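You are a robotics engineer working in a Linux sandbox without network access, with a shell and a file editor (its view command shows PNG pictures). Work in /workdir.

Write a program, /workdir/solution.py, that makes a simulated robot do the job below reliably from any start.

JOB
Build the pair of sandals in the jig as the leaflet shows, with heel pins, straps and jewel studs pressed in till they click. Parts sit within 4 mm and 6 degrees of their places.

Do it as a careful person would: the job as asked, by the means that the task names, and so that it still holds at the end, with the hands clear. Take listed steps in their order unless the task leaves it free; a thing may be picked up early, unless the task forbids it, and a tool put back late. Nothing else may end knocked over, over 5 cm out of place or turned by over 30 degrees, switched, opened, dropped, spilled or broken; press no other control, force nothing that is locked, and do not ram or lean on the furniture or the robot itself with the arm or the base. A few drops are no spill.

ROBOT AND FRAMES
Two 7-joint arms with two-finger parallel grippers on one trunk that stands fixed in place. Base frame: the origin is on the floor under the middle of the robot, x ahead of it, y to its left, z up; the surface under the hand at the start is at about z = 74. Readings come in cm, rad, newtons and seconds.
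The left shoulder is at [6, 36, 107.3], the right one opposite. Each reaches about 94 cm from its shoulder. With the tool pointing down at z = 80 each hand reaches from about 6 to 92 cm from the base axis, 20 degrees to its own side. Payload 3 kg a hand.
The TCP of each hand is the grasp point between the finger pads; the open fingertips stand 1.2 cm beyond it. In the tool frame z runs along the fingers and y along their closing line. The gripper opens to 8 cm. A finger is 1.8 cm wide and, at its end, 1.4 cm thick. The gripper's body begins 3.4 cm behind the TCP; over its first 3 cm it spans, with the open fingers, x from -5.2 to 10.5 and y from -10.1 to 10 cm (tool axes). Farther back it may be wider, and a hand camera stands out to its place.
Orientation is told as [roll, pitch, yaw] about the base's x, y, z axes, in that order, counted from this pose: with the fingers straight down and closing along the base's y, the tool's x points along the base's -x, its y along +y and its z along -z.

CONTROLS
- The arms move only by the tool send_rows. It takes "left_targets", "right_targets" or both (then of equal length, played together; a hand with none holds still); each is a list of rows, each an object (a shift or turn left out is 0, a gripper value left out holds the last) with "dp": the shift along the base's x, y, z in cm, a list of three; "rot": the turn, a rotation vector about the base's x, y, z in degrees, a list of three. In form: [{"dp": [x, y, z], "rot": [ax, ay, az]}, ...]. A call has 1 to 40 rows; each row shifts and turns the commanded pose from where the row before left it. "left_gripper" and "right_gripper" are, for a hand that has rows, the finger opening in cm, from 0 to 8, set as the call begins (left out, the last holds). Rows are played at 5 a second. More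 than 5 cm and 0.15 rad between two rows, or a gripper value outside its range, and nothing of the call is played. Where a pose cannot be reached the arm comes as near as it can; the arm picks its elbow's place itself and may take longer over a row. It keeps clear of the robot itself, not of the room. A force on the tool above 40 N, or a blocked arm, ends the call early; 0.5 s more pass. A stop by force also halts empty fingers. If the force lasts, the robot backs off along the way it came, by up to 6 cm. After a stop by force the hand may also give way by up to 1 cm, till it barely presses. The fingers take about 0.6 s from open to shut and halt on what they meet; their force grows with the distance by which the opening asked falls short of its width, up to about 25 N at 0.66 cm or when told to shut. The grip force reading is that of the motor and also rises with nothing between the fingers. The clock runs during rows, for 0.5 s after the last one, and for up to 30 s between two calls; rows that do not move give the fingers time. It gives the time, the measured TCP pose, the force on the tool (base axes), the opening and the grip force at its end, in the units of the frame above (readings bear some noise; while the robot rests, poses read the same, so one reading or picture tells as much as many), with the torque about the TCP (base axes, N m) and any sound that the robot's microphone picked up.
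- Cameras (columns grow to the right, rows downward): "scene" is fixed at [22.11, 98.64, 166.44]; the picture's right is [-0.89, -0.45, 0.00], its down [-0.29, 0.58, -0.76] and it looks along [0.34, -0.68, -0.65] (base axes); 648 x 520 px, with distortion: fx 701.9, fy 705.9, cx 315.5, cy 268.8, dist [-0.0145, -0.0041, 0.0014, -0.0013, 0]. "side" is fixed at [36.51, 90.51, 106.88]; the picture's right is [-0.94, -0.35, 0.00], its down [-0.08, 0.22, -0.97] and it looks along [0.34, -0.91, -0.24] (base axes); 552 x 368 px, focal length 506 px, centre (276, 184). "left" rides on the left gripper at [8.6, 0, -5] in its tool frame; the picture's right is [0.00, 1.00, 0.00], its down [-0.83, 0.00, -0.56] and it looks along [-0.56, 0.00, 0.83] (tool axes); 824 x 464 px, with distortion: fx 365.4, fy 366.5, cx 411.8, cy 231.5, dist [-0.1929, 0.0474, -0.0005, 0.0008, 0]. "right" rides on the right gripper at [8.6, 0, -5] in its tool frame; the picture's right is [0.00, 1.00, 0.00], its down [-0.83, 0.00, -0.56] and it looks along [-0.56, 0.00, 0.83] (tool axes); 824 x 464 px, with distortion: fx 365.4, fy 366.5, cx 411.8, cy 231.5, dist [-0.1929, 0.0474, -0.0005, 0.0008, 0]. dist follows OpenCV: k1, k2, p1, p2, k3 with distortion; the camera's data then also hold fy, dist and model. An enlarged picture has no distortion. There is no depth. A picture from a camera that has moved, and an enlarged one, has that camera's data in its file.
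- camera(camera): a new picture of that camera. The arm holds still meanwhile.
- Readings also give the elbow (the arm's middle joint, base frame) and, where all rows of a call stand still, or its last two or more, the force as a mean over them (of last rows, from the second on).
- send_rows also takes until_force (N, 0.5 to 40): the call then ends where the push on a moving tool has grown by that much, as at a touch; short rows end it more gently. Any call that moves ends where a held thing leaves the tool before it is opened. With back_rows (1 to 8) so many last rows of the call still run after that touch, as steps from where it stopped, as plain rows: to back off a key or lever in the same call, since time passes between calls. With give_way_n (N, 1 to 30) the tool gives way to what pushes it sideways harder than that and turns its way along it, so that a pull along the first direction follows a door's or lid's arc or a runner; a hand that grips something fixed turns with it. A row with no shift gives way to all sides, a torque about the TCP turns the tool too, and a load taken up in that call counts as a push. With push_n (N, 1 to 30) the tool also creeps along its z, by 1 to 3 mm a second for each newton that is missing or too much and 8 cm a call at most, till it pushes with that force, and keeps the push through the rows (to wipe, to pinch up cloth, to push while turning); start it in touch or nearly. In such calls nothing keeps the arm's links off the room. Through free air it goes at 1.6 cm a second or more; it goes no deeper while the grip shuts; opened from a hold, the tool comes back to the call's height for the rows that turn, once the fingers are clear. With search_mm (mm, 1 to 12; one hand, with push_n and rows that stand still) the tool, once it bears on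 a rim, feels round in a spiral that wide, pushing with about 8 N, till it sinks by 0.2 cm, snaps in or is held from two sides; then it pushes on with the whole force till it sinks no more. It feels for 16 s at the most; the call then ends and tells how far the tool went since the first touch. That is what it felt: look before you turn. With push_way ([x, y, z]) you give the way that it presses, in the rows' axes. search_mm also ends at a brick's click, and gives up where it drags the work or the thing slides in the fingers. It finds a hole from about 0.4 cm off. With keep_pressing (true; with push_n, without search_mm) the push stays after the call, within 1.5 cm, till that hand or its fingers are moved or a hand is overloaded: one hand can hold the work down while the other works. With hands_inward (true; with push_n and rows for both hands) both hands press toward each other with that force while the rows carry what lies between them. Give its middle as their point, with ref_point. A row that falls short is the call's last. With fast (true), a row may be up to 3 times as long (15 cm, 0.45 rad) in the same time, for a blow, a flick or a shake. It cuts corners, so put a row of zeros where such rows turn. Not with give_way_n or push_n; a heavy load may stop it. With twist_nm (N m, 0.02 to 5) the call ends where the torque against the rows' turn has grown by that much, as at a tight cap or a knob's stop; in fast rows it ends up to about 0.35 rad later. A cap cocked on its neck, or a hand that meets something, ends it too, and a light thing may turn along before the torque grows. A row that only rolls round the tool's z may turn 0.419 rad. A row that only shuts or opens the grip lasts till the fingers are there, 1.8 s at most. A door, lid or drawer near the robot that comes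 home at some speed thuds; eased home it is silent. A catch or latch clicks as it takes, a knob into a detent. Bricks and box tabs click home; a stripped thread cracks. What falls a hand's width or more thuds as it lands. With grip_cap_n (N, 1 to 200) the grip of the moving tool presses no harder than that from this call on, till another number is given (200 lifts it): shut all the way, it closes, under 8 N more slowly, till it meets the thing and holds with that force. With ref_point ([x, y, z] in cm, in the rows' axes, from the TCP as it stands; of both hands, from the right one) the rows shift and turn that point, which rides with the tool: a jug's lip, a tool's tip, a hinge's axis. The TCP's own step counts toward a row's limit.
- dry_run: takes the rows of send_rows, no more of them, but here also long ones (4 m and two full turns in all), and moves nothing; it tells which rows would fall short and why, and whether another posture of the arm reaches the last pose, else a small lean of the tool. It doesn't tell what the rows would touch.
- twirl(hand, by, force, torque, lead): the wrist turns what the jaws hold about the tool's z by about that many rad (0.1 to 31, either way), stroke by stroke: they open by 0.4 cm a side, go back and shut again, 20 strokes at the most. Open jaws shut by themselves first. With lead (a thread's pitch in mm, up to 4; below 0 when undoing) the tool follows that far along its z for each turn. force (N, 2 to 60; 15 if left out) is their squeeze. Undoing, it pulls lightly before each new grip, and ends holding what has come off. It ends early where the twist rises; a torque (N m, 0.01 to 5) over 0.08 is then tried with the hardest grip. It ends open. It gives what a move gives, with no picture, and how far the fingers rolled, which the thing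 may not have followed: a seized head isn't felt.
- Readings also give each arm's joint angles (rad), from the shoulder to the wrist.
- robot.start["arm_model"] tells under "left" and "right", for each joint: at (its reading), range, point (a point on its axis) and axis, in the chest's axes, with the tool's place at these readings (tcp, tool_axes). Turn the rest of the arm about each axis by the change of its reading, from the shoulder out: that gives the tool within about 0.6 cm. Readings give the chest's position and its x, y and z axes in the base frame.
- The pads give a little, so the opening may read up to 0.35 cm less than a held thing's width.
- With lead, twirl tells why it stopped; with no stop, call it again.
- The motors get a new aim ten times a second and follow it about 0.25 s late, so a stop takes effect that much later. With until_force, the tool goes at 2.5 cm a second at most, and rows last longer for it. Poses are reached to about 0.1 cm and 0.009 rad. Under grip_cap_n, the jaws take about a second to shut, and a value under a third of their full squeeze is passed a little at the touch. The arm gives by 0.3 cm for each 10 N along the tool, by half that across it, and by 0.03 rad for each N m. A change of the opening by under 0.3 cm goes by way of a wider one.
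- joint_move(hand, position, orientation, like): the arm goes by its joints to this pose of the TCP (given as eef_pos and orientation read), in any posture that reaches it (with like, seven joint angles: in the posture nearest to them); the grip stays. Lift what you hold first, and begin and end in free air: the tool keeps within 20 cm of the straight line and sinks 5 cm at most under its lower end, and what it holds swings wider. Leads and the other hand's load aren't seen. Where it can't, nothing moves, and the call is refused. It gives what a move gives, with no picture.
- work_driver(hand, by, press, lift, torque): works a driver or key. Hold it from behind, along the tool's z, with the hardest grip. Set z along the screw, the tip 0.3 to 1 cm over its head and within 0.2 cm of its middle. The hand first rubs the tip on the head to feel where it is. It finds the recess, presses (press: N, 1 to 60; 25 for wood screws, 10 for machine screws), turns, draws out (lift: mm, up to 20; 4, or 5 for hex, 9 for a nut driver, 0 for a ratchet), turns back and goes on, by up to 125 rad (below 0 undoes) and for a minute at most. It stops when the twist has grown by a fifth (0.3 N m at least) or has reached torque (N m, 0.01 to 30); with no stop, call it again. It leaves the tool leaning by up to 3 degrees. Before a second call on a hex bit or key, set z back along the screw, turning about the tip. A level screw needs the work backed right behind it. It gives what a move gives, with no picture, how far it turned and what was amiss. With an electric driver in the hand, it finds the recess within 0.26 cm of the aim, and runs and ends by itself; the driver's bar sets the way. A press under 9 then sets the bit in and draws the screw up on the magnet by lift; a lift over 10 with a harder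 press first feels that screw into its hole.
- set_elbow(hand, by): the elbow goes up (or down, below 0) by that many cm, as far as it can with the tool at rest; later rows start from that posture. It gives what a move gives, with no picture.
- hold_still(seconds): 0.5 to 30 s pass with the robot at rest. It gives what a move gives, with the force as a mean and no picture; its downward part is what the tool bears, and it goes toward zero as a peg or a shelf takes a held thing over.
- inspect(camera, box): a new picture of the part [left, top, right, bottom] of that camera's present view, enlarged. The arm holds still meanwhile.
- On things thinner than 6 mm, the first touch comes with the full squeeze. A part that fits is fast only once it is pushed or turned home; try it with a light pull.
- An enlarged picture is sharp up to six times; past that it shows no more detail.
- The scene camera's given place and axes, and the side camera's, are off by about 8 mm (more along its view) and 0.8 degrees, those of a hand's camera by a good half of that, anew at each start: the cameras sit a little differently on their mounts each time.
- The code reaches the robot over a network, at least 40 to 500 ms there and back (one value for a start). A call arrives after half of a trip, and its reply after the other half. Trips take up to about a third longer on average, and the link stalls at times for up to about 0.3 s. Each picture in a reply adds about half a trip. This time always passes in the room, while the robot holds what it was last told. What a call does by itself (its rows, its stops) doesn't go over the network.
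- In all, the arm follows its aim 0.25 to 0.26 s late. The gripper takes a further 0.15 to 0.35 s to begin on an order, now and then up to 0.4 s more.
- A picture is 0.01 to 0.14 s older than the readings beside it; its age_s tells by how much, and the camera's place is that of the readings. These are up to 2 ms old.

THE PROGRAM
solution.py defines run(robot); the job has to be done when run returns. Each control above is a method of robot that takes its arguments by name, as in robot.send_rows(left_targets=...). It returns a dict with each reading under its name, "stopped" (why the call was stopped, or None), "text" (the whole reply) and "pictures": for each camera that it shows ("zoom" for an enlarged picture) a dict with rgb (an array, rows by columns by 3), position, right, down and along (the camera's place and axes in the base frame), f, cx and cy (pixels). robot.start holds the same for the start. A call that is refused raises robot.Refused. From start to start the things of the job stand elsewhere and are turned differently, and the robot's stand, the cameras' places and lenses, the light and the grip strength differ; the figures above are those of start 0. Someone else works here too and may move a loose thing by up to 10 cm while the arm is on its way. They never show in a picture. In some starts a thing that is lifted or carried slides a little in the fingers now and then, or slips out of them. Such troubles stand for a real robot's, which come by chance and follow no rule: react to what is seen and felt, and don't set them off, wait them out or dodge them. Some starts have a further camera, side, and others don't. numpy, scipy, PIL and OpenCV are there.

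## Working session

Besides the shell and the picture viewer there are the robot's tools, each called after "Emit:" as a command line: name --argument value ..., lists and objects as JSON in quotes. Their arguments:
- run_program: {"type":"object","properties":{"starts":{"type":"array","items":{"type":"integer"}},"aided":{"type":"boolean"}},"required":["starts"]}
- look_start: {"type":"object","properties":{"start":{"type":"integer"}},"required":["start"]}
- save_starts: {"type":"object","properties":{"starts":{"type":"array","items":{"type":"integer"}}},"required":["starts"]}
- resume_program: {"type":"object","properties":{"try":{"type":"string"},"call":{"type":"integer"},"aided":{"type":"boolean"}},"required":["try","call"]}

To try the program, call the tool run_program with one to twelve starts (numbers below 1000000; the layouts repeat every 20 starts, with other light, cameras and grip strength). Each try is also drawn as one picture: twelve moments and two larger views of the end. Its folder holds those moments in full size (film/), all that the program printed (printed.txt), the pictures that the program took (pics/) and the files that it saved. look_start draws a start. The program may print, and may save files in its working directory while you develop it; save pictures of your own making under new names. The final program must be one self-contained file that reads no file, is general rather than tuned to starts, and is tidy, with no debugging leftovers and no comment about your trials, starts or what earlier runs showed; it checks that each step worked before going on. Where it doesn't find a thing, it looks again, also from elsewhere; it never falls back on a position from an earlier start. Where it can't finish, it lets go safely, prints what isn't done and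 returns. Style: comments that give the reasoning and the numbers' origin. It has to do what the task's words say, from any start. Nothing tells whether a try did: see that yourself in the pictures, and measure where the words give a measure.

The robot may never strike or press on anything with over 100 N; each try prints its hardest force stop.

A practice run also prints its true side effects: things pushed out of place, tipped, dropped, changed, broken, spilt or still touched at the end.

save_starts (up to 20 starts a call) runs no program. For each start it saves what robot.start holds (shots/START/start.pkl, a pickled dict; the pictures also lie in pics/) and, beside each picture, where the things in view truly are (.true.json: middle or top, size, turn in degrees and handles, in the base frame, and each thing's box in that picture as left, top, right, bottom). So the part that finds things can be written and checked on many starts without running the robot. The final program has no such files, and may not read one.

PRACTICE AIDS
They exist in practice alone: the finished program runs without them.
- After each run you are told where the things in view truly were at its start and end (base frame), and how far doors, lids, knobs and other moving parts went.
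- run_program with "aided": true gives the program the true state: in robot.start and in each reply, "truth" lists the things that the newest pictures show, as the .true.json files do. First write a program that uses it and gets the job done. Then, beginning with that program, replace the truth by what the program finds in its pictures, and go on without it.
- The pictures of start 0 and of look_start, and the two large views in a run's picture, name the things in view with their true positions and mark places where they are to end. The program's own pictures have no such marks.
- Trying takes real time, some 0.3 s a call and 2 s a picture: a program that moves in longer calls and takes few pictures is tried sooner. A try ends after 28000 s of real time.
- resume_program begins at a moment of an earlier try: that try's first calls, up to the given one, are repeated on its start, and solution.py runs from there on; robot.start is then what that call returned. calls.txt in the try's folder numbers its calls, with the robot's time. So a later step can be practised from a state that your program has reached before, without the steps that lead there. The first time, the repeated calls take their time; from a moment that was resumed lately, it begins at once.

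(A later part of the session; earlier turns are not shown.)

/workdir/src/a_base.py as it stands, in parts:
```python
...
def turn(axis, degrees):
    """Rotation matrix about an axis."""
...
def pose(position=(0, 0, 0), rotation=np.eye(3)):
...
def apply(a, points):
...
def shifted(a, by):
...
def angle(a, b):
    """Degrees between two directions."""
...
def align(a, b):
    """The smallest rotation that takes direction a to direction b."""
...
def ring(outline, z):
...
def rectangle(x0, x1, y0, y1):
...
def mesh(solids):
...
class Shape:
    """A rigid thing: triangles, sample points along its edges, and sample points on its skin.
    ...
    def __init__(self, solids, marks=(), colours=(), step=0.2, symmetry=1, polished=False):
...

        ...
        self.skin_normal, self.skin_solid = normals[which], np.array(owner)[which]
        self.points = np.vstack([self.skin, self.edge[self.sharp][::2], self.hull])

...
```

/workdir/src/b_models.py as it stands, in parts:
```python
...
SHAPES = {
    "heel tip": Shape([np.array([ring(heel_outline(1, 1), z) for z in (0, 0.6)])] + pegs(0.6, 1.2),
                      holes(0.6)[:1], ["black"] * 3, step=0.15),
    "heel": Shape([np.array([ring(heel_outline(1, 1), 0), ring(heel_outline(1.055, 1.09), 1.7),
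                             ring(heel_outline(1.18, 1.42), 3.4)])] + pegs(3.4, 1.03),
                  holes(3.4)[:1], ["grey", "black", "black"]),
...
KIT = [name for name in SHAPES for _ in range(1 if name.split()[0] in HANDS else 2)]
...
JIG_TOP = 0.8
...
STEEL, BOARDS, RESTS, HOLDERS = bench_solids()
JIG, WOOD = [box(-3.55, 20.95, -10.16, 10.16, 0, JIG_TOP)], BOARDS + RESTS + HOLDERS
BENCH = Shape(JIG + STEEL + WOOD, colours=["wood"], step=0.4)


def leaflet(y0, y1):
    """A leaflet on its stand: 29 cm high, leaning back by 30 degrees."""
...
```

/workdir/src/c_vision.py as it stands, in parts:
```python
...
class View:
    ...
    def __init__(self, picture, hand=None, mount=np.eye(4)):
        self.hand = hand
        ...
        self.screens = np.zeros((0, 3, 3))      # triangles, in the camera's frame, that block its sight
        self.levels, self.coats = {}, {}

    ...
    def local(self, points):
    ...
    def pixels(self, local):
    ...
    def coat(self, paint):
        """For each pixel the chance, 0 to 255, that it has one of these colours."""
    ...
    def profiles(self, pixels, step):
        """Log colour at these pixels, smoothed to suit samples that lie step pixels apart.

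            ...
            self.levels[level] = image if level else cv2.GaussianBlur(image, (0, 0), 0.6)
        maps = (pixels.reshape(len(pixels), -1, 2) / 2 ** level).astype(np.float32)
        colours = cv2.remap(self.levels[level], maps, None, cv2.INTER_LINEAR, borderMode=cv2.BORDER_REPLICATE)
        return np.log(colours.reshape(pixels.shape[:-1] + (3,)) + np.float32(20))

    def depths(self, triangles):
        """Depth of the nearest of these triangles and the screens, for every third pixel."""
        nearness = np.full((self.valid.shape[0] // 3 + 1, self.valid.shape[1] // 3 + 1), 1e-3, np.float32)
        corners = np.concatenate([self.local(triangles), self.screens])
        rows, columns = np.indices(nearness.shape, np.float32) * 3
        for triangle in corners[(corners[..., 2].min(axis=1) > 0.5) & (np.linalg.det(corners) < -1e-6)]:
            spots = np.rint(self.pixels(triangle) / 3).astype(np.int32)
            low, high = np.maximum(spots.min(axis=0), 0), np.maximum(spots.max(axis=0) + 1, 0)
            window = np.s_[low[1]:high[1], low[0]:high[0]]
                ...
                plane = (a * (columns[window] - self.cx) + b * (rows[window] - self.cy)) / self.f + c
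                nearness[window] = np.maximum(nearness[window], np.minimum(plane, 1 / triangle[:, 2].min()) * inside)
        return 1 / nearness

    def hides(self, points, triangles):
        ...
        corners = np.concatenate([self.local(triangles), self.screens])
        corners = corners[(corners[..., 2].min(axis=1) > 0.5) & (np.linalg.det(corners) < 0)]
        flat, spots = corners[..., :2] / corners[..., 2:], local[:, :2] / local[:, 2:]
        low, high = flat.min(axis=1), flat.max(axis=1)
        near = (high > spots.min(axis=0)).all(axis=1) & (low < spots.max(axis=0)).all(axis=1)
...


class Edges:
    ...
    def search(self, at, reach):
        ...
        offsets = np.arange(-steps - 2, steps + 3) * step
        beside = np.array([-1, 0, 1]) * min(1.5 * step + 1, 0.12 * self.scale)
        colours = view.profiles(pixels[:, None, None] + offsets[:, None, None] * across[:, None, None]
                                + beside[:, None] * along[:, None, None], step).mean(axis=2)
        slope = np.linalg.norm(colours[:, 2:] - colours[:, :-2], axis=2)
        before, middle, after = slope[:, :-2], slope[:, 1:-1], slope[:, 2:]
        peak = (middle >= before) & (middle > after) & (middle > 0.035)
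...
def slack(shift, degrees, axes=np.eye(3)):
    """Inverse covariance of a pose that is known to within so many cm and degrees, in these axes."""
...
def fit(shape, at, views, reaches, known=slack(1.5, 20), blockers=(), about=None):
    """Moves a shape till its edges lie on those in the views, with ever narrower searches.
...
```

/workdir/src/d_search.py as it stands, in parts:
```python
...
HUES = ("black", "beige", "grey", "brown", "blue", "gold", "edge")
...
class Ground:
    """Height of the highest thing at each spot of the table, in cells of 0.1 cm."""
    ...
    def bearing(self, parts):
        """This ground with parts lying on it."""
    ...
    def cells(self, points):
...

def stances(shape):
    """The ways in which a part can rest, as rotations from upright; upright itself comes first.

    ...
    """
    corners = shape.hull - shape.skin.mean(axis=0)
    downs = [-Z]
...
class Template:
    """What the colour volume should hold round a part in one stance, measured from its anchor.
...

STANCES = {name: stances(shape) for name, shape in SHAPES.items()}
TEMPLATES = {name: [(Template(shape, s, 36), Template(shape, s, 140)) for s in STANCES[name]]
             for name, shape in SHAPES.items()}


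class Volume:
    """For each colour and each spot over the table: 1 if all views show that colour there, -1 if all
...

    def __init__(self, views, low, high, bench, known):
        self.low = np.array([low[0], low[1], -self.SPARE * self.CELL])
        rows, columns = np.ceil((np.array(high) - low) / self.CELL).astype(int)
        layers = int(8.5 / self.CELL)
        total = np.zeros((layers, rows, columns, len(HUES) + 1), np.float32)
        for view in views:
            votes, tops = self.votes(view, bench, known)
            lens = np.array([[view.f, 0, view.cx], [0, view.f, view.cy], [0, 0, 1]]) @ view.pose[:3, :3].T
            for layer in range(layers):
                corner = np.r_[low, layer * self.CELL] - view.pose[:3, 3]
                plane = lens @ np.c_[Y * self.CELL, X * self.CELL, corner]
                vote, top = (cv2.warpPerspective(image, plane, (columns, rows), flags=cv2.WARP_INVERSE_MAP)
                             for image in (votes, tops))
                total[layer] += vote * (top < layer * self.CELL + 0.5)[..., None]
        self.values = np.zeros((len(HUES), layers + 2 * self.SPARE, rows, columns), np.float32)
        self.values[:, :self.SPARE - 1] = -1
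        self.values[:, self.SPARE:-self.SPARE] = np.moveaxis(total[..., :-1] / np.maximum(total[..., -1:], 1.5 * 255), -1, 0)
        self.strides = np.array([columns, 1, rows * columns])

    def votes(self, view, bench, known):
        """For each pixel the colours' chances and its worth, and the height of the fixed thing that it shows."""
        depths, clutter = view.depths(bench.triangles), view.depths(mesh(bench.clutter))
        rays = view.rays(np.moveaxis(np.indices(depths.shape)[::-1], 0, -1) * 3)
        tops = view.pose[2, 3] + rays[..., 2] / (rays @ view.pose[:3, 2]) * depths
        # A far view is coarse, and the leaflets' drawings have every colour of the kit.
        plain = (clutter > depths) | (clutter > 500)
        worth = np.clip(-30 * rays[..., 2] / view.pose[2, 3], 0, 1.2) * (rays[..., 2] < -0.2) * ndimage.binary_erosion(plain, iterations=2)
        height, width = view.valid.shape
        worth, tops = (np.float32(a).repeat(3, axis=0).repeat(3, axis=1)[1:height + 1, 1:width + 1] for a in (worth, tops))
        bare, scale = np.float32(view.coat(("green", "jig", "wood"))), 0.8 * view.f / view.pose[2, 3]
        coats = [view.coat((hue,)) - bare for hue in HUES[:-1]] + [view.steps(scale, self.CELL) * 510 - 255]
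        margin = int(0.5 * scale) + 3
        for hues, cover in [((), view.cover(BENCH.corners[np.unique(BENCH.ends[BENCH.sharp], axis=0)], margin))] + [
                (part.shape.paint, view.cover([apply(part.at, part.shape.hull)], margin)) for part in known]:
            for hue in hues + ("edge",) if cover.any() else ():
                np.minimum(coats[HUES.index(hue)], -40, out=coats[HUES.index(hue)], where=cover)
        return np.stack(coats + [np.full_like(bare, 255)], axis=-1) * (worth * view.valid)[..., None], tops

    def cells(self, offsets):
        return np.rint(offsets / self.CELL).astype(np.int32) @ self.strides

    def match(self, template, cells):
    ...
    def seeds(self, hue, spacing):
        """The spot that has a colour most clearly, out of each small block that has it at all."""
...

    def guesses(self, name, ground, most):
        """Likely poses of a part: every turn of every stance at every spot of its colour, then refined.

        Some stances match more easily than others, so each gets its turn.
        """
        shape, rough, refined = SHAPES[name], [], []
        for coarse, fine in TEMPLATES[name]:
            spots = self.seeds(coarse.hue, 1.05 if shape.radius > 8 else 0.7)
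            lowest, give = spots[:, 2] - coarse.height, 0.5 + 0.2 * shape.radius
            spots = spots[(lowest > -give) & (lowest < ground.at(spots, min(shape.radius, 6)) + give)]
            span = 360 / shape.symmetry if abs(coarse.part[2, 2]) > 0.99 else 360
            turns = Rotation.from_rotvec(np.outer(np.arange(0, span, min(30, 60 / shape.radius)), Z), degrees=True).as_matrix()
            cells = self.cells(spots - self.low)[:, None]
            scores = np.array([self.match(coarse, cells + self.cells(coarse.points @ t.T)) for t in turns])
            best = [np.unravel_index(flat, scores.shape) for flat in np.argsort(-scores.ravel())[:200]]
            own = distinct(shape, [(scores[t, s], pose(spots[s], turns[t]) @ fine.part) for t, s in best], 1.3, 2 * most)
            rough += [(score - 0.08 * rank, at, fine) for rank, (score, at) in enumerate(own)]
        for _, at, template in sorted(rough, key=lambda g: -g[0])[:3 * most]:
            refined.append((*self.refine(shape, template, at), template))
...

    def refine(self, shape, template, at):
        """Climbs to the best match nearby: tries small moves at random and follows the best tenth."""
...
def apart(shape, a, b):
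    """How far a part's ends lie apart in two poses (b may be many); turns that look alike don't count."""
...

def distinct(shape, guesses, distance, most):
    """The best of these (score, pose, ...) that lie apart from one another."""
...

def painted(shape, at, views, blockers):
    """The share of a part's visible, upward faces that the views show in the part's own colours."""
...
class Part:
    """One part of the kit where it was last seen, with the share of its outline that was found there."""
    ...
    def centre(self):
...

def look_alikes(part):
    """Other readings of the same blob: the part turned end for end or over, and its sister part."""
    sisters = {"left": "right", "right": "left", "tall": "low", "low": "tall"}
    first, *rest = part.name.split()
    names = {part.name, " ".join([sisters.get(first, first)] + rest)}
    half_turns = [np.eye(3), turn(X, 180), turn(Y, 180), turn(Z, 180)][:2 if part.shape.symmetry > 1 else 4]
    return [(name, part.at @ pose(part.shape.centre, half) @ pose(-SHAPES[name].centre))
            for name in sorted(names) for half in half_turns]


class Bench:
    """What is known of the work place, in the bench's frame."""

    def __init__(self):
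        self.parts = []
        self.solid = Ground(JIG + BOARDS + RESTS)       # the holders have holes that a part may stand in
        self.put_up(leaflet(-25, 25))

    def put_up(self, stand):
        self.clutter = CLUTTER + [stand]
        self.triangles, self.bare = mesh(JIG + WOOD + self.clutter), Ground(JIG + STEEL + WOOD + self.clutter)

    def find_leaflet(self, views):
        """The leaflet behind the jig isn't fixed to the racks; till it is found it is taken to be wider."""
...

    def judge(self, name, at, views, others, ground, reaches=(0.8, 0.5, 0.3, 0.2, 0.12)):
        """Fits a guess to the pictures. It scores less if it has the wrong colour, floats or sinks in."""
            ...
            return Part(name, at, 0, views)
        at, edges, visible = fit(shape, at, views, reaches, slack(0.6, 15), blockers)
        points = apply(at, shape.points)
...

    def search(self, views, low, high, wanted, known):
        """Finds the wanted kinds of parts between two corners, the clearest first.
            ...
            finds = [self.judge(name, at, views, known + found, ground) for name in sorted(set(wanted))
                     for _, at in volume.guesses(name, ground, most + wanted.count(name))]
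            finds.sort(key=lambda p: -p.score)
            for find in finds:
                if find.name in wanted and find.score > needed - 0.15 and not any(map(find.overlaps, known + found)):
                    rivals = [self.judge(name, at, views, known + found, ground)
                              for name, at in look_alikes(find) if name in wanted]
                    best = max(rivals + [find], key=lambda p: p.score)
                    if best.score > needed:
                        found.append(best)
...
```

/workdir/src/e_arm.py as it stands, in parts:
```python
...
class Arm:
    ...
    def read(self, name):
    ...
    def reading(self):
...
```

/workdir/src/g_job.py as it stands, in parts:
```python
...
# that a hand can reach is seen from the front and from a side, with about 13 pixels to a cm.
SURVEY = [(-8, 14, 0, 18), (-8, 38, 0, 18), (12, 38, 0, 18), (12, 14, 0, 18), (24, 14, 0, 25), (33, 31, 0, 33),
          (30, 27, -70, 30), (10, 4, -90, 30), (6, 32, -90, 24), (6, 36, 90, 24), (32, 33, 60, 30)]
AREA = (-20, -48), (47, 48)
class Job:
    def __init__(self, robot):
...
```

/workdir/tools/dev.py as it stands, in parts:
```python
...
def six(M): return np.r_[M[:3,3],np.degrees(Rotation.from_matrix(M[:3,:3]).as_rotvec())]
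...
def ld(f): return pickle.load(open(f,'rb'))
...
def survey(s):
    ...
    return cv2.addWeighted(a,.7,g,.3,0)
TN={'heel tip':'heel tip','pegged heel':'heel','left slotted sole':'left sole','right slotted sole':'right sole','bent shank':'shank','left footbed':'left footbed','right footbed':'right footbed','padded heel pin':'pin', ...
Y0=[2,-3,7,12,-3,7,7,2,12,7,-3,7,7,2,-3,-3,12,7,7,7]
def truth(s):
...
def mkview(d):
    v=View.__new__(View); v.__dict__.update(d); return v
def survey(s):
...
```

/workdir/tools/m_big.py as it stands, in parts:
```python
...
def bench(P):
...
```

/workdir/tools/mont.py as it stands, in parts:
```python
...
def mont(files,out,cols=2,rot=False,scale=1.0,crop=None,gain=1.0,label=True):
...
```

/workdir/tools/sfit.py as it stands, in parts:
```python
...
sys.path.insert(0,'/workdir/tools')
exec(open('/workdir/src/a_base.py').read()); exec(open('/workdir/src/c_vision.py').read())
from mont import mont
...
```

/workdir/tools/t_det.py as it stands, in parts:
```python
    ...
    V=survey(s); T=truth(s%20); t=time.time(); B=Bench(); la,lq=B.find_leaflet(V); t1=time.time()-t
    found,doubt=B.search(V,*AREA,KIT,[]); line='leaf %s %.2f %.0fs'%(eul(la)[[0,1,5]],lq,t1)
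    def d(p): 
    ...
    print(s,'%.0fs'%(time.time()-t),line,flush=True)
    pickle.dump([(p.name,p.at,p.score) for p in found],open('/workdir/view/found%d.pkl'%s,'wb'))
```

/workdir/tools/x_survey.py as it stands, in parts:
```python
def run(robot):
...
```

View /workdir/view/a.png

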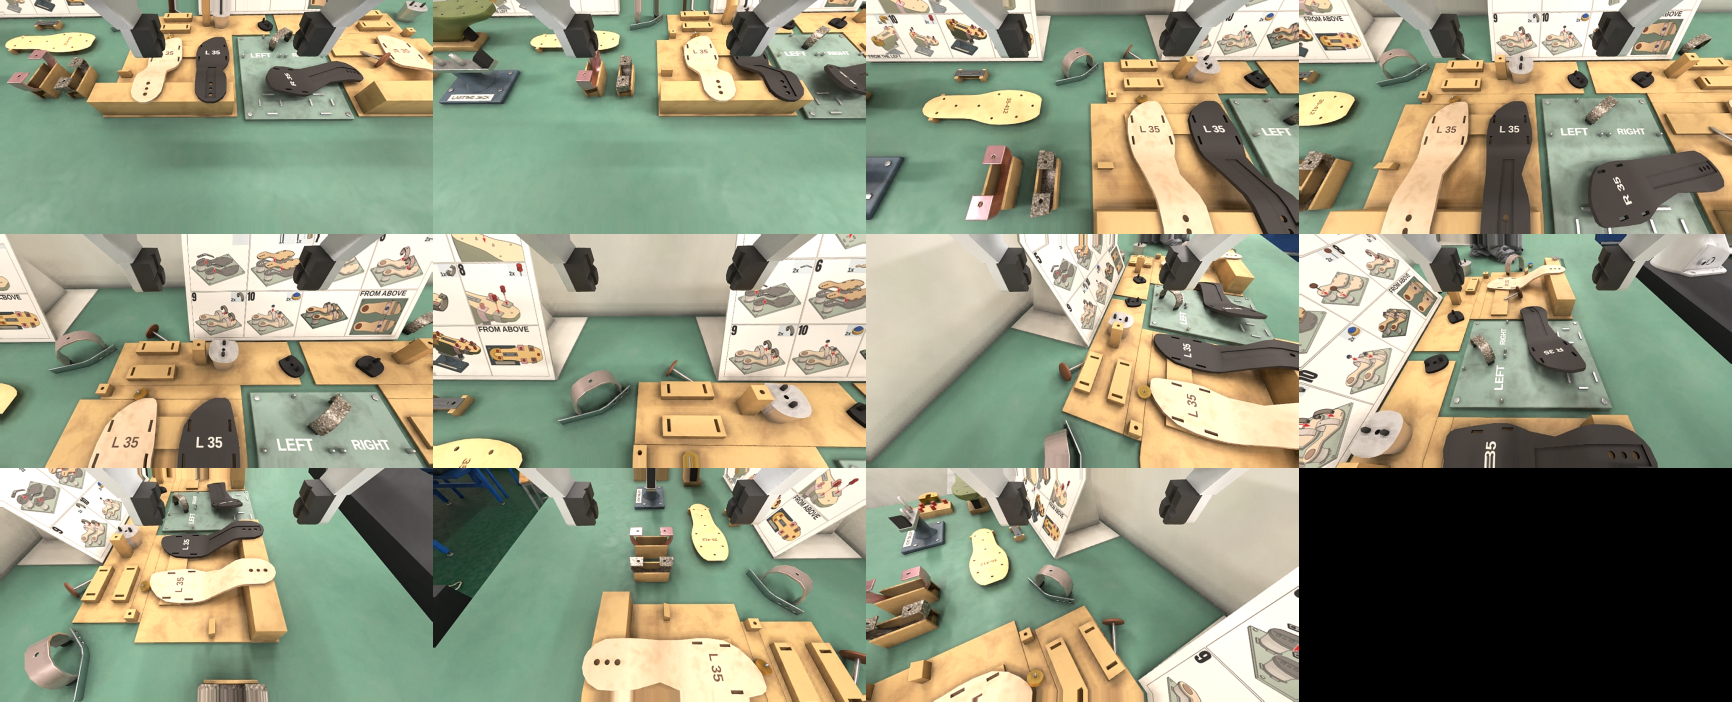

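```bash
cd /workdir; python - <<'E'
s=open('/workdir/src/d_search.py').read()
a=s.index('    def __init__(self, views, low, high, bench, known):'); b=s.index('    def cells(self, offsets)')
s=s[:a]+'''    def __init__(self, views, low, high, bench, known):
        self.low = np.array([low[0], low[1], -self.SPARE * self.CELL])
        rows, columns = np.ceil((np.array(high) - low) / self.CELL).astype(int)
        heights = np.arange(0, 8.5, self.CELL)
        total = np.zeros((2, len(heights), rows, columns, 4), np.float32)
        for view in views:
            votes, tops = self.votes(view, bench, known)
            halves = [np.ascontiguousarray(half) for half in np.split(votes, 2, axis=2)]
            lens = np.array([[view.f, 0, view.cx], [0, view.f, view.cy], [0, 0, 3]]) / 3 @ view.pose[:3, :3].T
            for layer, height in enumerate(heights):
                plane = lens @ np.c_[Y * self.CELL, X * self.CELL, np.r_[low, height] - view.pose[:3, 3]]
                for sums, half in zip(total, halves):
                    sums[layer] += cv2.warpPerspective(cv2.copyTo(half, np.uint8(tops < height + 0.5)), plane,
                                                       (columns, rows), flags=cv2.WARP_INVERSE_MAP | cv2.INTER_LINEAR)
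        total = np.concatenate(np.moveaxis(total, -1, 1))
        self.values = np.zeros((len(HUES), len(heights) + 2 * self.SPARE, rows, columns), np.float32)
        self.values[:, :self.SPARE - 1] = -1
        self.values[:, self.SPARE:-self.SPARE] = total[:-1] / np.maximum(total[-1], 1.5 * 255)
        self.strides = np.array([columns, 1, rows * columns])

    def votes(self, view, bench, known):
        """For every third pixel the colours' chances and its worth, and the height of the fixed thing there."""
        scale = 0.8 * view.f / view.pose[2, 3]
        margin = int(0.5 * scale) + 3
        if view.votes is None:
            depths, clutter = view.depths(bench.triangles), view.depths(mesh(bench.clutter))
            rays = view.rays(np.moveaxis(np.indices(depths.shape)[::-1], 0, -1) * 3)
            tops = view.pose[2, 3] + rays[..., 2] / (rays @ view.pose[:3, 2]) * depths
            # A far view is coarse, and the leaflets' drawings have every colour of the kit.
            plain = ~ndimage.binary_dilation((clutter <= depths) & (clutter < 500), iterations=2)
            worth = np.clip(-30 * rays[..., 2] / view.pose[2, 3], 0, 1.2) * (rays[..., 2] < -0.2) * plain * view.valid[::3, ::3]
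            bare = np.float32(view.coat(("green", "jig", "wood")))
            steps = view.steps(scale, self.CELL) * 510 - 255
            steps[view.cover(BENCH.corners[np.unique(BENCH.ends[BENCH.sharp], axis=0)], margin) & (steps > -40)] = -40
            coats = [view.coat((hue,)) - bare for hue in HUES[:-1]] + [steps, np.full_like(bare, 255)]
            view.votes = np.float32(np.stack([cv2.blur(c, (3, 3))[::3, ::3] * worth for c in coats], axis=-1)), tops
        votes = view.votes[0].copy()
        for part in known:
            cover = view.cover([apply(part.at, part.shape.hull)], margin)[::3, ::3]
            for hue in map(HUES.index, part.shape.paint + ("edge",)):
                votes[cover, hue] = np.minimum(votes[cover, hue], -0.15 * votes[cover, -1])
        return votes, view.votes[1]

'''+s[b:]
s=s.replace("spots = spots[(lowest > -give) & (lowest < ground.at(spots, min(shape.radius, 6)) + give)]","spots = spots[(lowest > -give) & (lowest < ground.at(spots, min(shape.radius, 6)) + give) & (ground.at(spots, 0) < 11)]")
s=s.replace("self.solid = Ground(JIG + BOARDS + RESTS)       # the holders have holes that a part may stand in\n        ","")
s=s.replace("Ground(JIG + STEEL + WOOD + self.clutter)\n","Ground(JIG + STEEL + WOOD + self.clutter)\n        self.solid = Ground(JIG + BOARDS + RESTS + self.clutter)        # less the holders, whose holes a part may stand in\n")
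open('/workdir/src/d_search.py','w').write(s)
s=open('/workdir/src/c_vision.py').read()
s=s.replace("self.levels, self.coats = {}, {}","self.levels, self.coats, self.votes = {}, {}, None").replace("np.full((self.valid.shape[0] // 3 + 1, self.valid.shape[1] // 3 + 1), 1e-3","np.full(self.valid[::3, ::3].shape, 1e-3")
open('/workdir/src/c_vision.py','w').write(s)
s=open('/workdir/src/g_job.py').read()
s=s.replace("(-8, 14, 0, 18), (-8, 38, 0, 18), (12, 38, 0, 18), (12, 14, 0, 18), (24, 14, 0, 25)","(-3, 14, 0, 15), (-3, 38, 0, 15), (15, 38, 0, 18), (12, 14, 0, 18), (24, 14, 0, 25)")
open('/workdir/src/g_job.py','w').write(s)
E
cd tools; sed -i 's/v=View.__new__(View); v.__dict__.update(d)/v=View.__new__(View); v.votes=None; v.__dict__.update(d)/' dev.py
cat > t_one.py <<'E'
from dev import *
import cProfile,pstats
ims=[]
for a in sys.argv[1:]:
    s,n=a.split(':'); s=int(s)
    V=survey(s); T=truth(s%20); F=[Part(*p) for p in ld('/workdir/view/found%d.pkl'%s) if p[0]!=n]; B=Bench(); B.put_up(leaflet(-21.4,21.4)); t=time.time()
    vol=Volume(V,*AREA,B,F); g=B.bare.bearing(F); t1=time.time()-t; t=time.time()
    G=vol.guesses(n,g,10); line='%.1f %.1f'%(t1,time.time()-t)
    for sc,at in G:
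        p=B.judge(n,at,V,F,g); d=min([np.linalg.norm(p.centre()-x[1]) for x in T if x[0]==n] or [99])
        line+=' | %.2f e%.2f d%.1f t%d %s'%(sc,p.score,d,angle(p.at[:3,2],Z),p.centre().round()[:2].astype(int)) if d<4 or n in('stud','low strap') else ' | -'
    print(a,[x[1][:2].round() for x in T if x[0]==n],line)
    ims.append(np.clip(vol.values[TEMPLATES[n][0][0].hue].max(0)[::-1,::-1,None]*[255,255,255],0,255))
mont(ims,'/workdir/view/a.png',3,scale=2)
E
python t_one.py 22:shank 23:shank 25:shank 32:shank "23:heel tip" "32:low strap"
```

```text
22:shank [array([28., 40.]), array([ -4., -39.])] 6.8 1.5 | - | - | - | - | - | - | - | - | - | -
23:shank [array([20., 26.]), array([  3., -42.])] 6.1 1.2 | 0.86 e0.87 d0.0 t17 [  3 -42] | - | - | - | - | - | - | - | - | -
25:shank [array([ 8., 42.]), array([ -1., -38.])] 7.3 2.6 | - | - | - | - | - | - | - | - | - | -
32:shank [array([ 9., 39.]), array([ -3., -42.])] 11.0 2.6 | - | - | - | - | - | - | - | - | - | -
23:heel tip [array([27.,  4.]), array([39., 25.])] 11.5 0.6 | 1.22 e0.61 d0.3 t10 [39 25] | 1.22 e0.28 d1.0 t169 [38 24] | 1.21 e0.40 d1.0 t169 [39 25] | 1.15 e0.26 d0.8 t163 [38 25] | 1.14 e0.45 d0.6 t18 [38 25] | 1.11 e0.32 d1.0 t169 [38 24] | 1.05 e0.45 d0.4 t8 [39 24] | 1.05 e0.29 d0.9 t164 [38 25] | 1.04 e0.24 d1.0 t165 [39 24] | 0.99 e0.27 d0.8 t163 [38 25]
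32:low strap [array([23., 15.])] 10.5 0.8 | 1.01 e0.84 d59.3 t1 [ 22 -44] | 0.87 e0.09 d25.7 t19 [46 25] | 0.86 e0.17 d13.0 t162 [35 20] | 0.76 e0.17 d25.6 t170 [46 25] | 0.76 e0.07 d47.1 t26 [ 46 -26] | 0.67 e0.18 d13.1 t153 [35 20] | 0.60 e0.81 d0.1 t1 [23 15] | 0.60 e0.12 d16.1 t91 [38 18] | 0.57 e0.13 d46.2 t170 [ 46 -24] | 0.52 e0.26 d37.2 t14 [ 35 -20]
```

View /workdir/view/a.png

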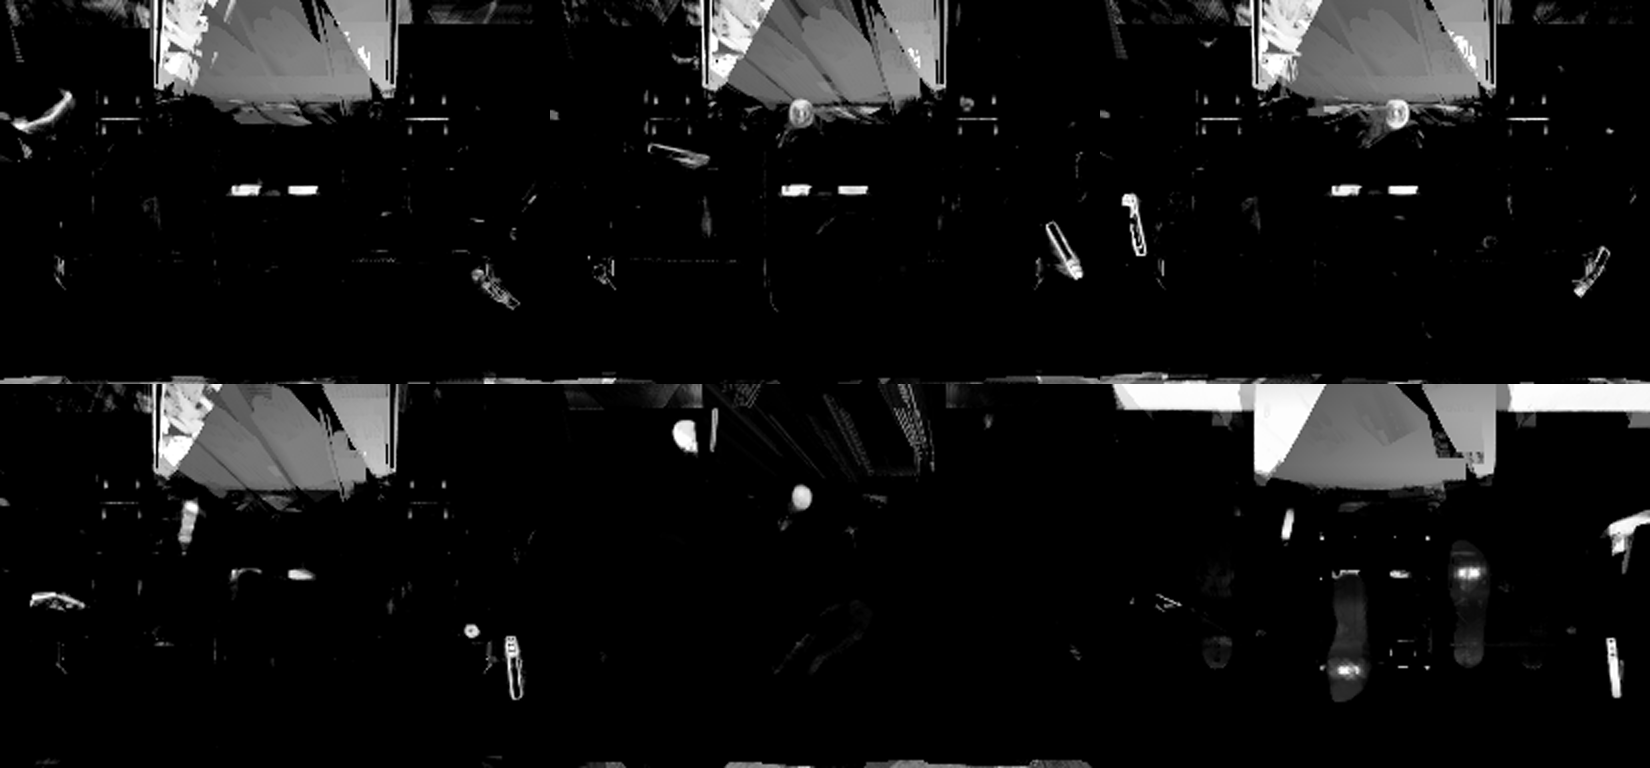

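```bash
cd /workdir; python - <<'E'
s=open('/workdir/src/c_vision.py').read()
s=s.replace('''        for triangle in corners[(corners[..., 2].min(axis=1) > 0.5) & (np.linalg.det(corners) < -1e-6)]:
            spots = np.rint(self.pixels(triangle) / 3).astype(np.int32)
''','''        for triangle in corners[(corners[..., 2].max(axis=1) > 1) & (np.linalg.det(corners) < -1e-6)]:
            outline = []        # what lies more than 1 cm before the camera
            for a, b in zip(triangle, np.roll(triangle, -1, axis=0)):
                outline += [a] * bool(a[2] > 1)
                if (a[2] > 1) != (b[2] > 1):
                    outline.append(a + (b - a) * (1 - a[2]) / (b[2] - a[2]))
            spots = np.rint(self.pixels(np.array(outline)) / 3).astype(np.int32)
''').replace("np.minimum(plane, 1 / triangle[:, 2].min()) * inside","np.minimum(plane, 1 / max(triangle[:, 2].min(), 1)) * inside")
s=s.replace('''        corners = corners[(corners[..., 2].min(axis=1) > 0.5) & (np.linalg.det(corners) < 0)]
        flat, spots = corners[..., :2] / corners[..., 2:], local[:, :2] / local[:, 2:]
''','''        corners = corners[(corners[..., 2].max(axis=1) > 1) & (np.linalg.det(corners) < -1e-9)]
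        flat, spots = corners[..., :2] / np.maximum(corners[..., 2:], 1e-3), local[:, :2] / local[:, 2:]
''')
open('/workdir/src/c_vision.py','w').write(s)

s=open('/workdir/src/d_search.py').read()
a=s.index('    def guesses'); b=s.index('    def refine')
s=s[:a]+'''    def guesses(self, name, ground, most):
        """Likely poses of a part: every turn of every stance at every spot of its colour, then refined."""
        shape, rough = SHAPES[name], []
        for number, (coarse, fine) in enumerate(TEMPLATES[name]):
            spots = self.seeds(coarse.hue, 1.05 if shape.radius > 8 else 0.7)
            lowest, give = spots[:, 2] - coarse.height, 0.5 + 0.2 * shape.radius
            spots = spots[(lowest > -give) & (lowest < ground.at(spots, min(shape.radius, 6)) + give) & (ground.at(spots, 0) < 11)]
            span = 360 / shape.symmetry if abs(coarse.part[2, 2]) > 0.99 else 360
            turns = Rotation.from_rotvec(np.outer(np.arange(0, span, min(30, 60 / shape.radius)), Z), degrees=True).as_matrix()
            cells = self.cells(spots - self.low)[:, None]
            scores = np.array([self.match(coarse, cells + self.cells(coarse.points @ t.T)) for t in turns])
            best = [np.unravel_index(flat, scores.shape) for flat in np.argsort(-scores.ravel())[:300]]
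            rough += [(scores[t, s], pose(spots[s], turns[t]) @ fine.part, number) for t, s in best if scores[t, s] > 0.1]
        refined = [(*self.refine(shape, TEMPLATES[name][number][1], at), number)
                   for _, at, number in varied(shape, rough, 1.2, 3 * most)]
        return [at for score, at, _ in varied(shape, refined, 0.6, most) if score > 0.2]

'''+s[b:]
a=s.index('def distinct'); b=s.index('def painted')
s=s[:a]+'''def varied(shape, guesses, distance, most):
    """The best of these (score, pose, stance) that lie apart from one another.

    Some places and stances match more easily than others, so each counts less once it has had a turn.
    """
    if not guesses:
        return []
    scores, poses, numbers = (np.array(column) for column in zip(*guesses))
    middles, kept = (poses @ np.r_[shape.centre, 1])[:, :2], []
    while len(kept) < most and np.isfinite(scores.max()):
        best = scores.argmax()
        kept.append(guesses[best])
        near, alike = np.linalg.norm(middles - middles[best], axis=1) < 1 + shape.radius / 2, numbers == numbers[best]
        scores = np.where(apart(shape, poses[best], poses) > distance, scores - near * (0.05 + 0.06 * alike), -np.inf)
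    return kept


def settled(name, at, ground):
    """The pose in which a part would rest on level ground, if it is within 25 degrees of one."""
    shape, down = SHAPES[name], -at[2, :3]
    downs = np.array([-stance[2] @ spin[:3, :3].T for stance in STANCES[name] for spin in spins(shape, 5)])
    nearest = downs[angle(downs, down).argmin()]
    if angle(nearest, down) > 25:
        return None
    middle = apply(at, shape.centre)
    at = pose(middle, align(at[:3, :3] @ nearest, -Z)) @ shifted(at, -middle)
    points = apply(at, shape.points)
    return shifted(at, -Z * np.clip((points[:, 2] - ground.at(points, 0)).min(), -0.6, 0.6))


'''+s[b:]
s=s.replace('''def stances(shape):''','''def spins(shape, degrees=15):
    """The turns about its own axis after which a part is the same."""
    return [pose(rotation=turn(Z, spin)) for spin in np.arange(0, 360, max(360 / shape.symmetry, degrees))]


def stances(shape):''')
s=s.replace("def judge(self, name, at, views, others, ground, reaches=(0.8, 0.5, 0.3, 0.2, 0.12)):","def judge(self, name, at, views, others, ground, tilt=15):").replace("fit(shape, at, views, reaches, slack(0.6, 15), blockers)","fit(shape, at, views, (0.8, 0.5, 0.3, 0.2, 0.12), slack(0.6, (tilt, tilt, 15)), blockers)")
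s=s.replace("for _, at in volume.guesses","for at in volume.guesses")
s=s.replace('''                    rivals = [self.judge(name, at, views, known + found, ground)
                              for name, at in look_alikes(find) if name in wanted]
                    best = max(rivals + [find], key=lambda p: p.score)
''','''                    best = self.best_reading(find, wanted, views, known + found, ground)
''').replace("find.score > needed - 0.15","find.score > needed - 0.22")
s=s.replace('''    def search(self, views''','''    def best_reading(self, find, names, views, others, ground):
        """Tries the other readings of a find; one that rests on level ground is the likelier."""
        readings = [(find.score, find)]
        for name, at in look_alikes(find):
            if name in names:
                level = settled(name, at, ground)
                tries = [(0.04, level, 0.3)] * (level is not None) + [(0, at, 15)] * bool(level is None or SHAPES[name].radius > 4)
                for bonus, start, tilt in tries:
                    part = self.judge(name, start, views, others, ground, tilt)
                    readings.append((part.score + bonus, part))
        return max(readings, key=lambda reading: reading[0])[1]

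    def search(self, views''')
open('/workdir/src/d_search.py','w').write(s)
E
cd tools; sed -i 's/for sc,at in G:/for at in G:/; s/%.2f e%.2f d/e%.2f d/; s/%(sc,p.score/%(p.score/' t_one.py
python t_one.py 22:shank 23:shank 25:shank 32:shank "23:heel tip" "32:stud"; export OMP_NUM_THREADS=1; (python t_det.py 22 23 > /tmp/a.txt 2>&1 &  python t_det.py 25 32 > /tmp/b.txt 2>&1; wait); cat /tmp/a.txt /tmp/b.txt
```

```text
22:shank [array([28., 40.]), array([ -4., -39.])] 11.0 0.8 | e0.23 d1.0 t101 [28 40] | e0.17 d1.5 t109 [28 40] | - | - | - | - | - | - | e0.18 d1.6 t103 [28 41] | -
23:shank [array([20., 26.]), array([  3., -42.])] 9.9 1.0 | e0.87 d0.0 t17 [  3 -42] | e0.83 d0.1 t18 [  3 -42] | e0.35 d1.7 t75 [  2 -42] | e0.90 d0.1 t176 [20 26] | - | e0.36 d2.5 t28 [20 25] | e0.23 d3.4 t70 [  5 -39] | - | e0.15 d1.8 t107 [  3 -44] | -
25:shank [array([ 8., 42.]), array([ -1., -38.])] 10.3 1.0 | e0.42 d1.8 t174 [ 8 42] | - | e0.12 d3.1 t107 [10 43] | - | - | - | - | e0.18 d3.2 t90 [ 6 44] | - | -
32:shank [array([ 9., 39.]), array([ -3., -42.])] 10.5 0.9 | e0.68 d1.1 t76 [ 9 38] | e0.37 d0.1 t74 [ 9 39] | e0.81 d0.1 t17 [ -3 -42] | e0.10 d3.8 t88 [  1 -43] | e0.15 d0.6 t90 [ -3 -41] | - | e0.66 d1.1 t76 [ 9 38] | - | e0.20 d0.5 t83 [ -3 -41] | -
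23:heel tip [array([27.,  4.]), array([39., 25.])] 10.9 0.6 | e0.28 d1.0 t169 [38 24] | e0.46 d0.6 t18 [38 25] | e0.40 d1.0 t169 [39 25] | e0.61 d0.2 t10 [39 25] | e0.92 d0.1 t0 [27  4] | e0.30 d0.8 t162 [38 25] | e0.40 d1.2 t171 [27  4] | e0.61 d0.3 t10 [39 25] | e0.22 d1.1 t169 [27  4] | e0.34 d0.9 t167 [38 25]
32:stud [array([ 3., 20.])] 10.5 0.5 | e0.46 d54.2 t71 [  4 -34] | e0.71 d0.1 t10 [ 3 20] | e0.00 d51.0 t156 [ 30 -24] | e0.00 d45.8 t82 [ 27 -19] | e0.27 d64.5 t39 [ 22 -42] | e0.13 d9.9 t89 [ 1 30] | e0.56 d0.2 t136 [ 3 20] | e0.00 d56.2 t168 [ 30 -30] | e0.00 d51.2 t29 [ 30 -24] | e0.00 d40.3 t68 [  1 -20]
22 66s leaf [ 0.12 -0.03  0.02] 0.61 6s | stud 0.66 d72.0 t10/148 || MISS shank x2 (0.24 d40.6 [13.  2.]) (0.23 d1.1 [28. 40.]) (0.20 d1.0 [28. 41.]) || MISS stud x1 (0.59 d0.1 [20. 28.]) (0.56 d0.2 [20. 28.]) (0.52 d0.1 [20. 28.])
23 69s leaf [ 0.1  -0.04  0.06] 0.64 7s | shank 0.90 d0.1 t176/148 | stud 0.63 d0.3 t58/0 | stud 0.61 d70.5 t10/0
25 72s leaf [ 0.1  -0.02  0.01] 0.57 7s | stud 0.60 d0.1 t13/0 | shank 0.68 d2.7 t169/18 || MISS shank x1 (0.56 d1.0 [ -1. -38.]) (0.42 d1.8 [ 8. 42.]) (0.18 d33.7 [13. -7.])
32 75s leaf [ 0.13 -0.04  0.04] 0.72 7s | stud 0.71 d0.1 t10/0 | shank 0.68 d1.1 t76/83 | pin 0.65 d0.1 t71/71 || MISS stud x1 (0.46 d54.2 [  4. -34.]) (0.13 d9.9 [ 1. 30.]) (0.00 d51.2 [ 30. -24.])
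```

```bash
cd /workdir/tools; cat > t_prof.py <<'E'
from dev import *
import cProfile,pstats
V=survey(25); B=Bench(); B.put_up(leaflet(-21.4,21.4))
cProfile.run('B.search(V,*AREA,KIT,[])','/tmp/p'); pstats.Stats('/tmp/p').sort_stats('cumtime').print_stats(32)
E
OMP_NUM_THREADS=1 python t_prof.py | cut -c1-150 | sed 's/.*site-packages//; s/.workdir.src.//' | tail -36
```

```text
   ncalls  tottime  percall  cumtime  percall filename:lineno(function)
        1    0.000    0.000   68.862   68.862 {built-in method builtins.exec}
        1    0.000    0.000   68.861   68.861 <string>:1(<module>)
        1    0.020    0.020   68.861   68.861 d_search.py:354(search)
      206    0.021    0.000   36.716    0.178 d_search.py:328(judge)
      183    0.953    0.005   30.816    0.168 c_vision.py:258(fit)
       21    0.003    0.000   23.217    1.106 d_search.py:342(best_reading)
        3    2.360    0.787   18.230    6.077 d_search.py:113(__init__)
     3660    4.203    0.001   15.999    0.004 c_vision.py:187(search)
       17    1.370    0.081   13.133    0.773 d_search.py:168(guesses)
     5667    2.299    0.000    8.776    0.002 c_vision.py:148(hides)
       66    1.322    0.020    8.350    0.127 d_search.py:133(votes)
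   143653    8.124    0.000    8.124    0.000 {method 'reduce' of 'numpy.ufunc' objects}
     2196    0.529    0.000    6.326    0.003 c_vision.py:168(__init__)
     3300    6.126    0.002    6.126    0.002 {warpPerspective}
/numpy/_co
     6135    0.035    0.000    4.111    0.001 {method 'mean' of 'numpy.ndarray' objects}
      206    0.189    0.001    4.037    0.020 d_search.py:253(best_views)
      271    2.085    0.008    3.945    0.015 d_search.py:185(refine)
     6161    1.233    0.000    3.904    0.001 d_search.py:159(match)
/numpy/_co
     9843    2.690    0.000    2.690    0.000 {method 'take' of 'numpy.ndarray' objects}
/numpy/_co
      119    0.505    0.004    2.367    0.020 d_search.py:162(seeds)
/numpy/lin
     3660    0.730    0.000    2.093    0.001 c_vision.py:112(profiles)
     8784    0.927    0.000    1.964    0.000 c_vision.py:211(<genexpr>)
    24122    0.042    0.000    1.948    0.000 {method 'max' of 'numpy.ndarray' objects}
/numpy/_co
/numpy/lib
/numpy/_co
       22    0.669    0.030    1.817    0.083 c_vision.py:95(steps)
     8714    1.770    0.000    1.770    0.000 {method 'nonzero' of 'numpy.ndarray' objects}
```

```bash
cd /workdir; python - <<'E'
s=open('/workdir/src/c_vision.py').read()
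s=s.replace('''        colours = view.profiles(pixels[:, None, None] + offsets[:, None, None] * across[:, None, None]
                                + beside[:, None] * along[:, None, None], step).mean(axis=2)
        slope = np.linalg.norm(colours[:, 2:] - colours[:, :-2], axis=2)
''','''        line = pixels[:, None] + offsets[:, None] * across[:, None]
        colours = sum(view.profiles(line + way * beside * along[:, None], step) for way in (-1, 0, 1)) / 3
        slope = np.sqrt((colours[:, 2:] - colours[:, :-2]) ** 2 @ np.ones(3))
''').replace("beside = np.array([-1, 0, 1]) * min(1.5 * step + 1, 0.12 * self.scale)","beside = min(1.5 * step + 1, 0.12 * self.scale)")
s=s.replace('''        maps = (pixels.reshape(len(pixels), -1, 2) / 2 ** level).astype(np.float32)
        colours = cv2.remap(self.levels[level], maps, None, cv2.INTER_LINEAR, borderMode=cv2.BORDER_REPLICATE)
        return np.log(colours.reshape(pixels.shape[:-1] + (3,)) + np.float32(20))
''','''        colours = cv2.remap(self.levels[level], np.float32(pixels / 2 ** level), None, cv2.INTER_LINEAR,
                            borderMode=cv2.BORDER_REPLICATE)
        return np.log(colours + np.float32(20))
''')
open('/workdir/src/c_vision.py','w').write(s)
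s=open('/workdir/src/d_search.py').read()
s=s.replace('''        self.strides = np''','''        # Edges are thin, so they get a halo by which a rough guess can find them.
        self.values[-1] = (self.values[-1] + ndimage.maximum_filter(self.values[-1], (5, 3, 3))) / 2
        self.strides = np''')
s=s.replace("view.cover(BENCH.corners[np.unique(BENCH.ends[BENCH.sharp], axis=0)], margin)","view.cover(list(BENCH.corners[np.unique(BENCH.ends[BENCH.sharp], axis=0)]) + MARKINGS, margin)")
s=s.replace('''STANCES = {name: stances(shape) for name, shape in SHAPES.items()}
TEMPLATES = {name: [(Template(shape, s, 36), Template(shape, s, 140)) for s in STANCES[name]]
             for name, shape in SHAPES.items()}
''','''STANCES = {name: stances(shape) for name, shape in SHAPES.items()}
PROPPED = {"shank": [turn(Y, degrees) for degrees in (-32, 14, 28, 180, 142)]}      # it often leans on a rack
TEMPLATES = {name: [(Template(shape, s, 36), Template(shape, s, 140)) for s in STANCES[name] + PROPPED.get(name, [])]
             for name, shape in SHAPES.items()}
''')
a=s.index('def look_alikes'); b=s.index('class Bench')
s=s[:a]+'''def look_alikes(part):
    """Other readings of the same blob: the part turned end for end or over, and its sister part."""
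    sisters = {"left": "right", "right": "left", "tall": "low", "low": "tall"}
    first, *rest = part.name.split()
    names = {part.name, " ".join([sisters.get(first, first)] + rest)}
    slope = turn(Y, np.degrees(np.arctan(-np.polyfit(*part.shape.skin[:, ::2].T, 1)[0])) * (part.shape.radius > 5))
    half_turns = [np.eye(3)] + [turn(axis, 180) for axis in slope.T][:1 if part.shape.symmetry > 1 else 3]
    slides = (0, -1.2, 1.2) if part.shape.polished else (0,)        # its long, straight edges fit at any of these
    return [(name, part.at @ pose(part.shape.middle + slide * slope[:, 0], half) @ pose(-SHAPES[name].middle))
            for name in sorted(names) for half in half_turns for slide in slides]


'''+s[b:]
s=s.replace("corners = shape.hull - shape.skin.mean(axis=0)","corners = shape.hull - shape.middle")
open('/workdir/src/d_search.py','w').write(s)
s=open('/workdir/src/a_base.py').read()
s=s.replace("        self.points = np.vstack([self.skin","        self.middle = self.skin.mean(axis=0)\n        self.points = np.vstack([self.skin")
open('/workdir/src/a_base.py','w').write(s)
s=open('/workdir/src/b_models.py').read()
s=s.replace('''BENCH = Shape(JIG + STEEL + WOOD, colours=["wood"], step=0.4)
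''','''BENCH = Shape(JIG + STEEL + WOOD, colours=["wood"], step=0.4)
# The jig's lettering and the holders' tops with their holes: edges there aren't a part's.
MARKINGS = [ring(rectangle(12, 14, side * 2.2, side * 7.8), JIG_TOP) for side in (1, -1)] + [solid[1] for solid in HOLDERS]
''')
open('/workdir/src/b_models.py','w').write(s)
E
cd tools;  python - <<'E'
from dev import *
print([six(pose(rotation=s))[3:].round() for s in STANCES['shank']])
E
python t_one.py 22:shank 23:shank 25:shank 32:shank
```

```text
[array([0., 0., 0.]), array([  0., 148.,   0.]), array([  0., 167.,   0.]), array([90.,  0.,  0.]), array([-90.,   0.,   0.]), array([  0., -18.,   0.])]
22:shank [array([28., 40.]), array([ -4., -39.])] 10.1 0.9 | e0.89 d0.0 t17 [ -4 -39] | e0.21 d0.9 t101 [28 41] | - | - | - | e0.18 d1.5 t108 [28 40] | - | - | - | -
23:shank [array([20., 26.]), array([  3., -42.])] 10.4 1.1 | e0.87 d0.0 t17 [  3 -42] | e0.90 d0.1 t176 [20 26] | e0.83 d0.1 t18 [  3 -42] | e0.89 d0.1 t147 [20 26] | e0.30 d1.3 t76 [  2 -42] | e0.88 d0.1 t147 [20 26] | - | e0.46 d1.9 t130 [  3 -41] | - | -
25:shank [array([ 8., 42.]), array([ -1., -38.])] 9.5 0.8 | e0.87 d0.1 t17 [ 8 42] | e0.29 d0.6 t27 [ -1 -38] | e0.50 d2.3 t177 [ 8 42] | e0.70 d0.1 t18 [ 8 42] | e0.52 d2.2 t145 [ 8 42] | - | - | e0.58 d2.9 t137 [ 7 42] | e0.84 d0.1 t22 [ -1 -38] | -
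32:shank [array([ 9., 39.]), array([ -3., -42.])] 7.7 0.8 | e0.82 d0.1 t17 [ -3 -42] | e0.61 d0.1 t18 [ -3 -42] | e0.34 d0.1 t77 [ 9 39] | e0.67 d1.1 t76 [ 9 38] | e0.81 d0.1 t17 [ -3 -42] | - | - | e0.43 d1.4 t151 [ -2 -42] | e0.67 d1.1 t76 [ 9 38] | -
```

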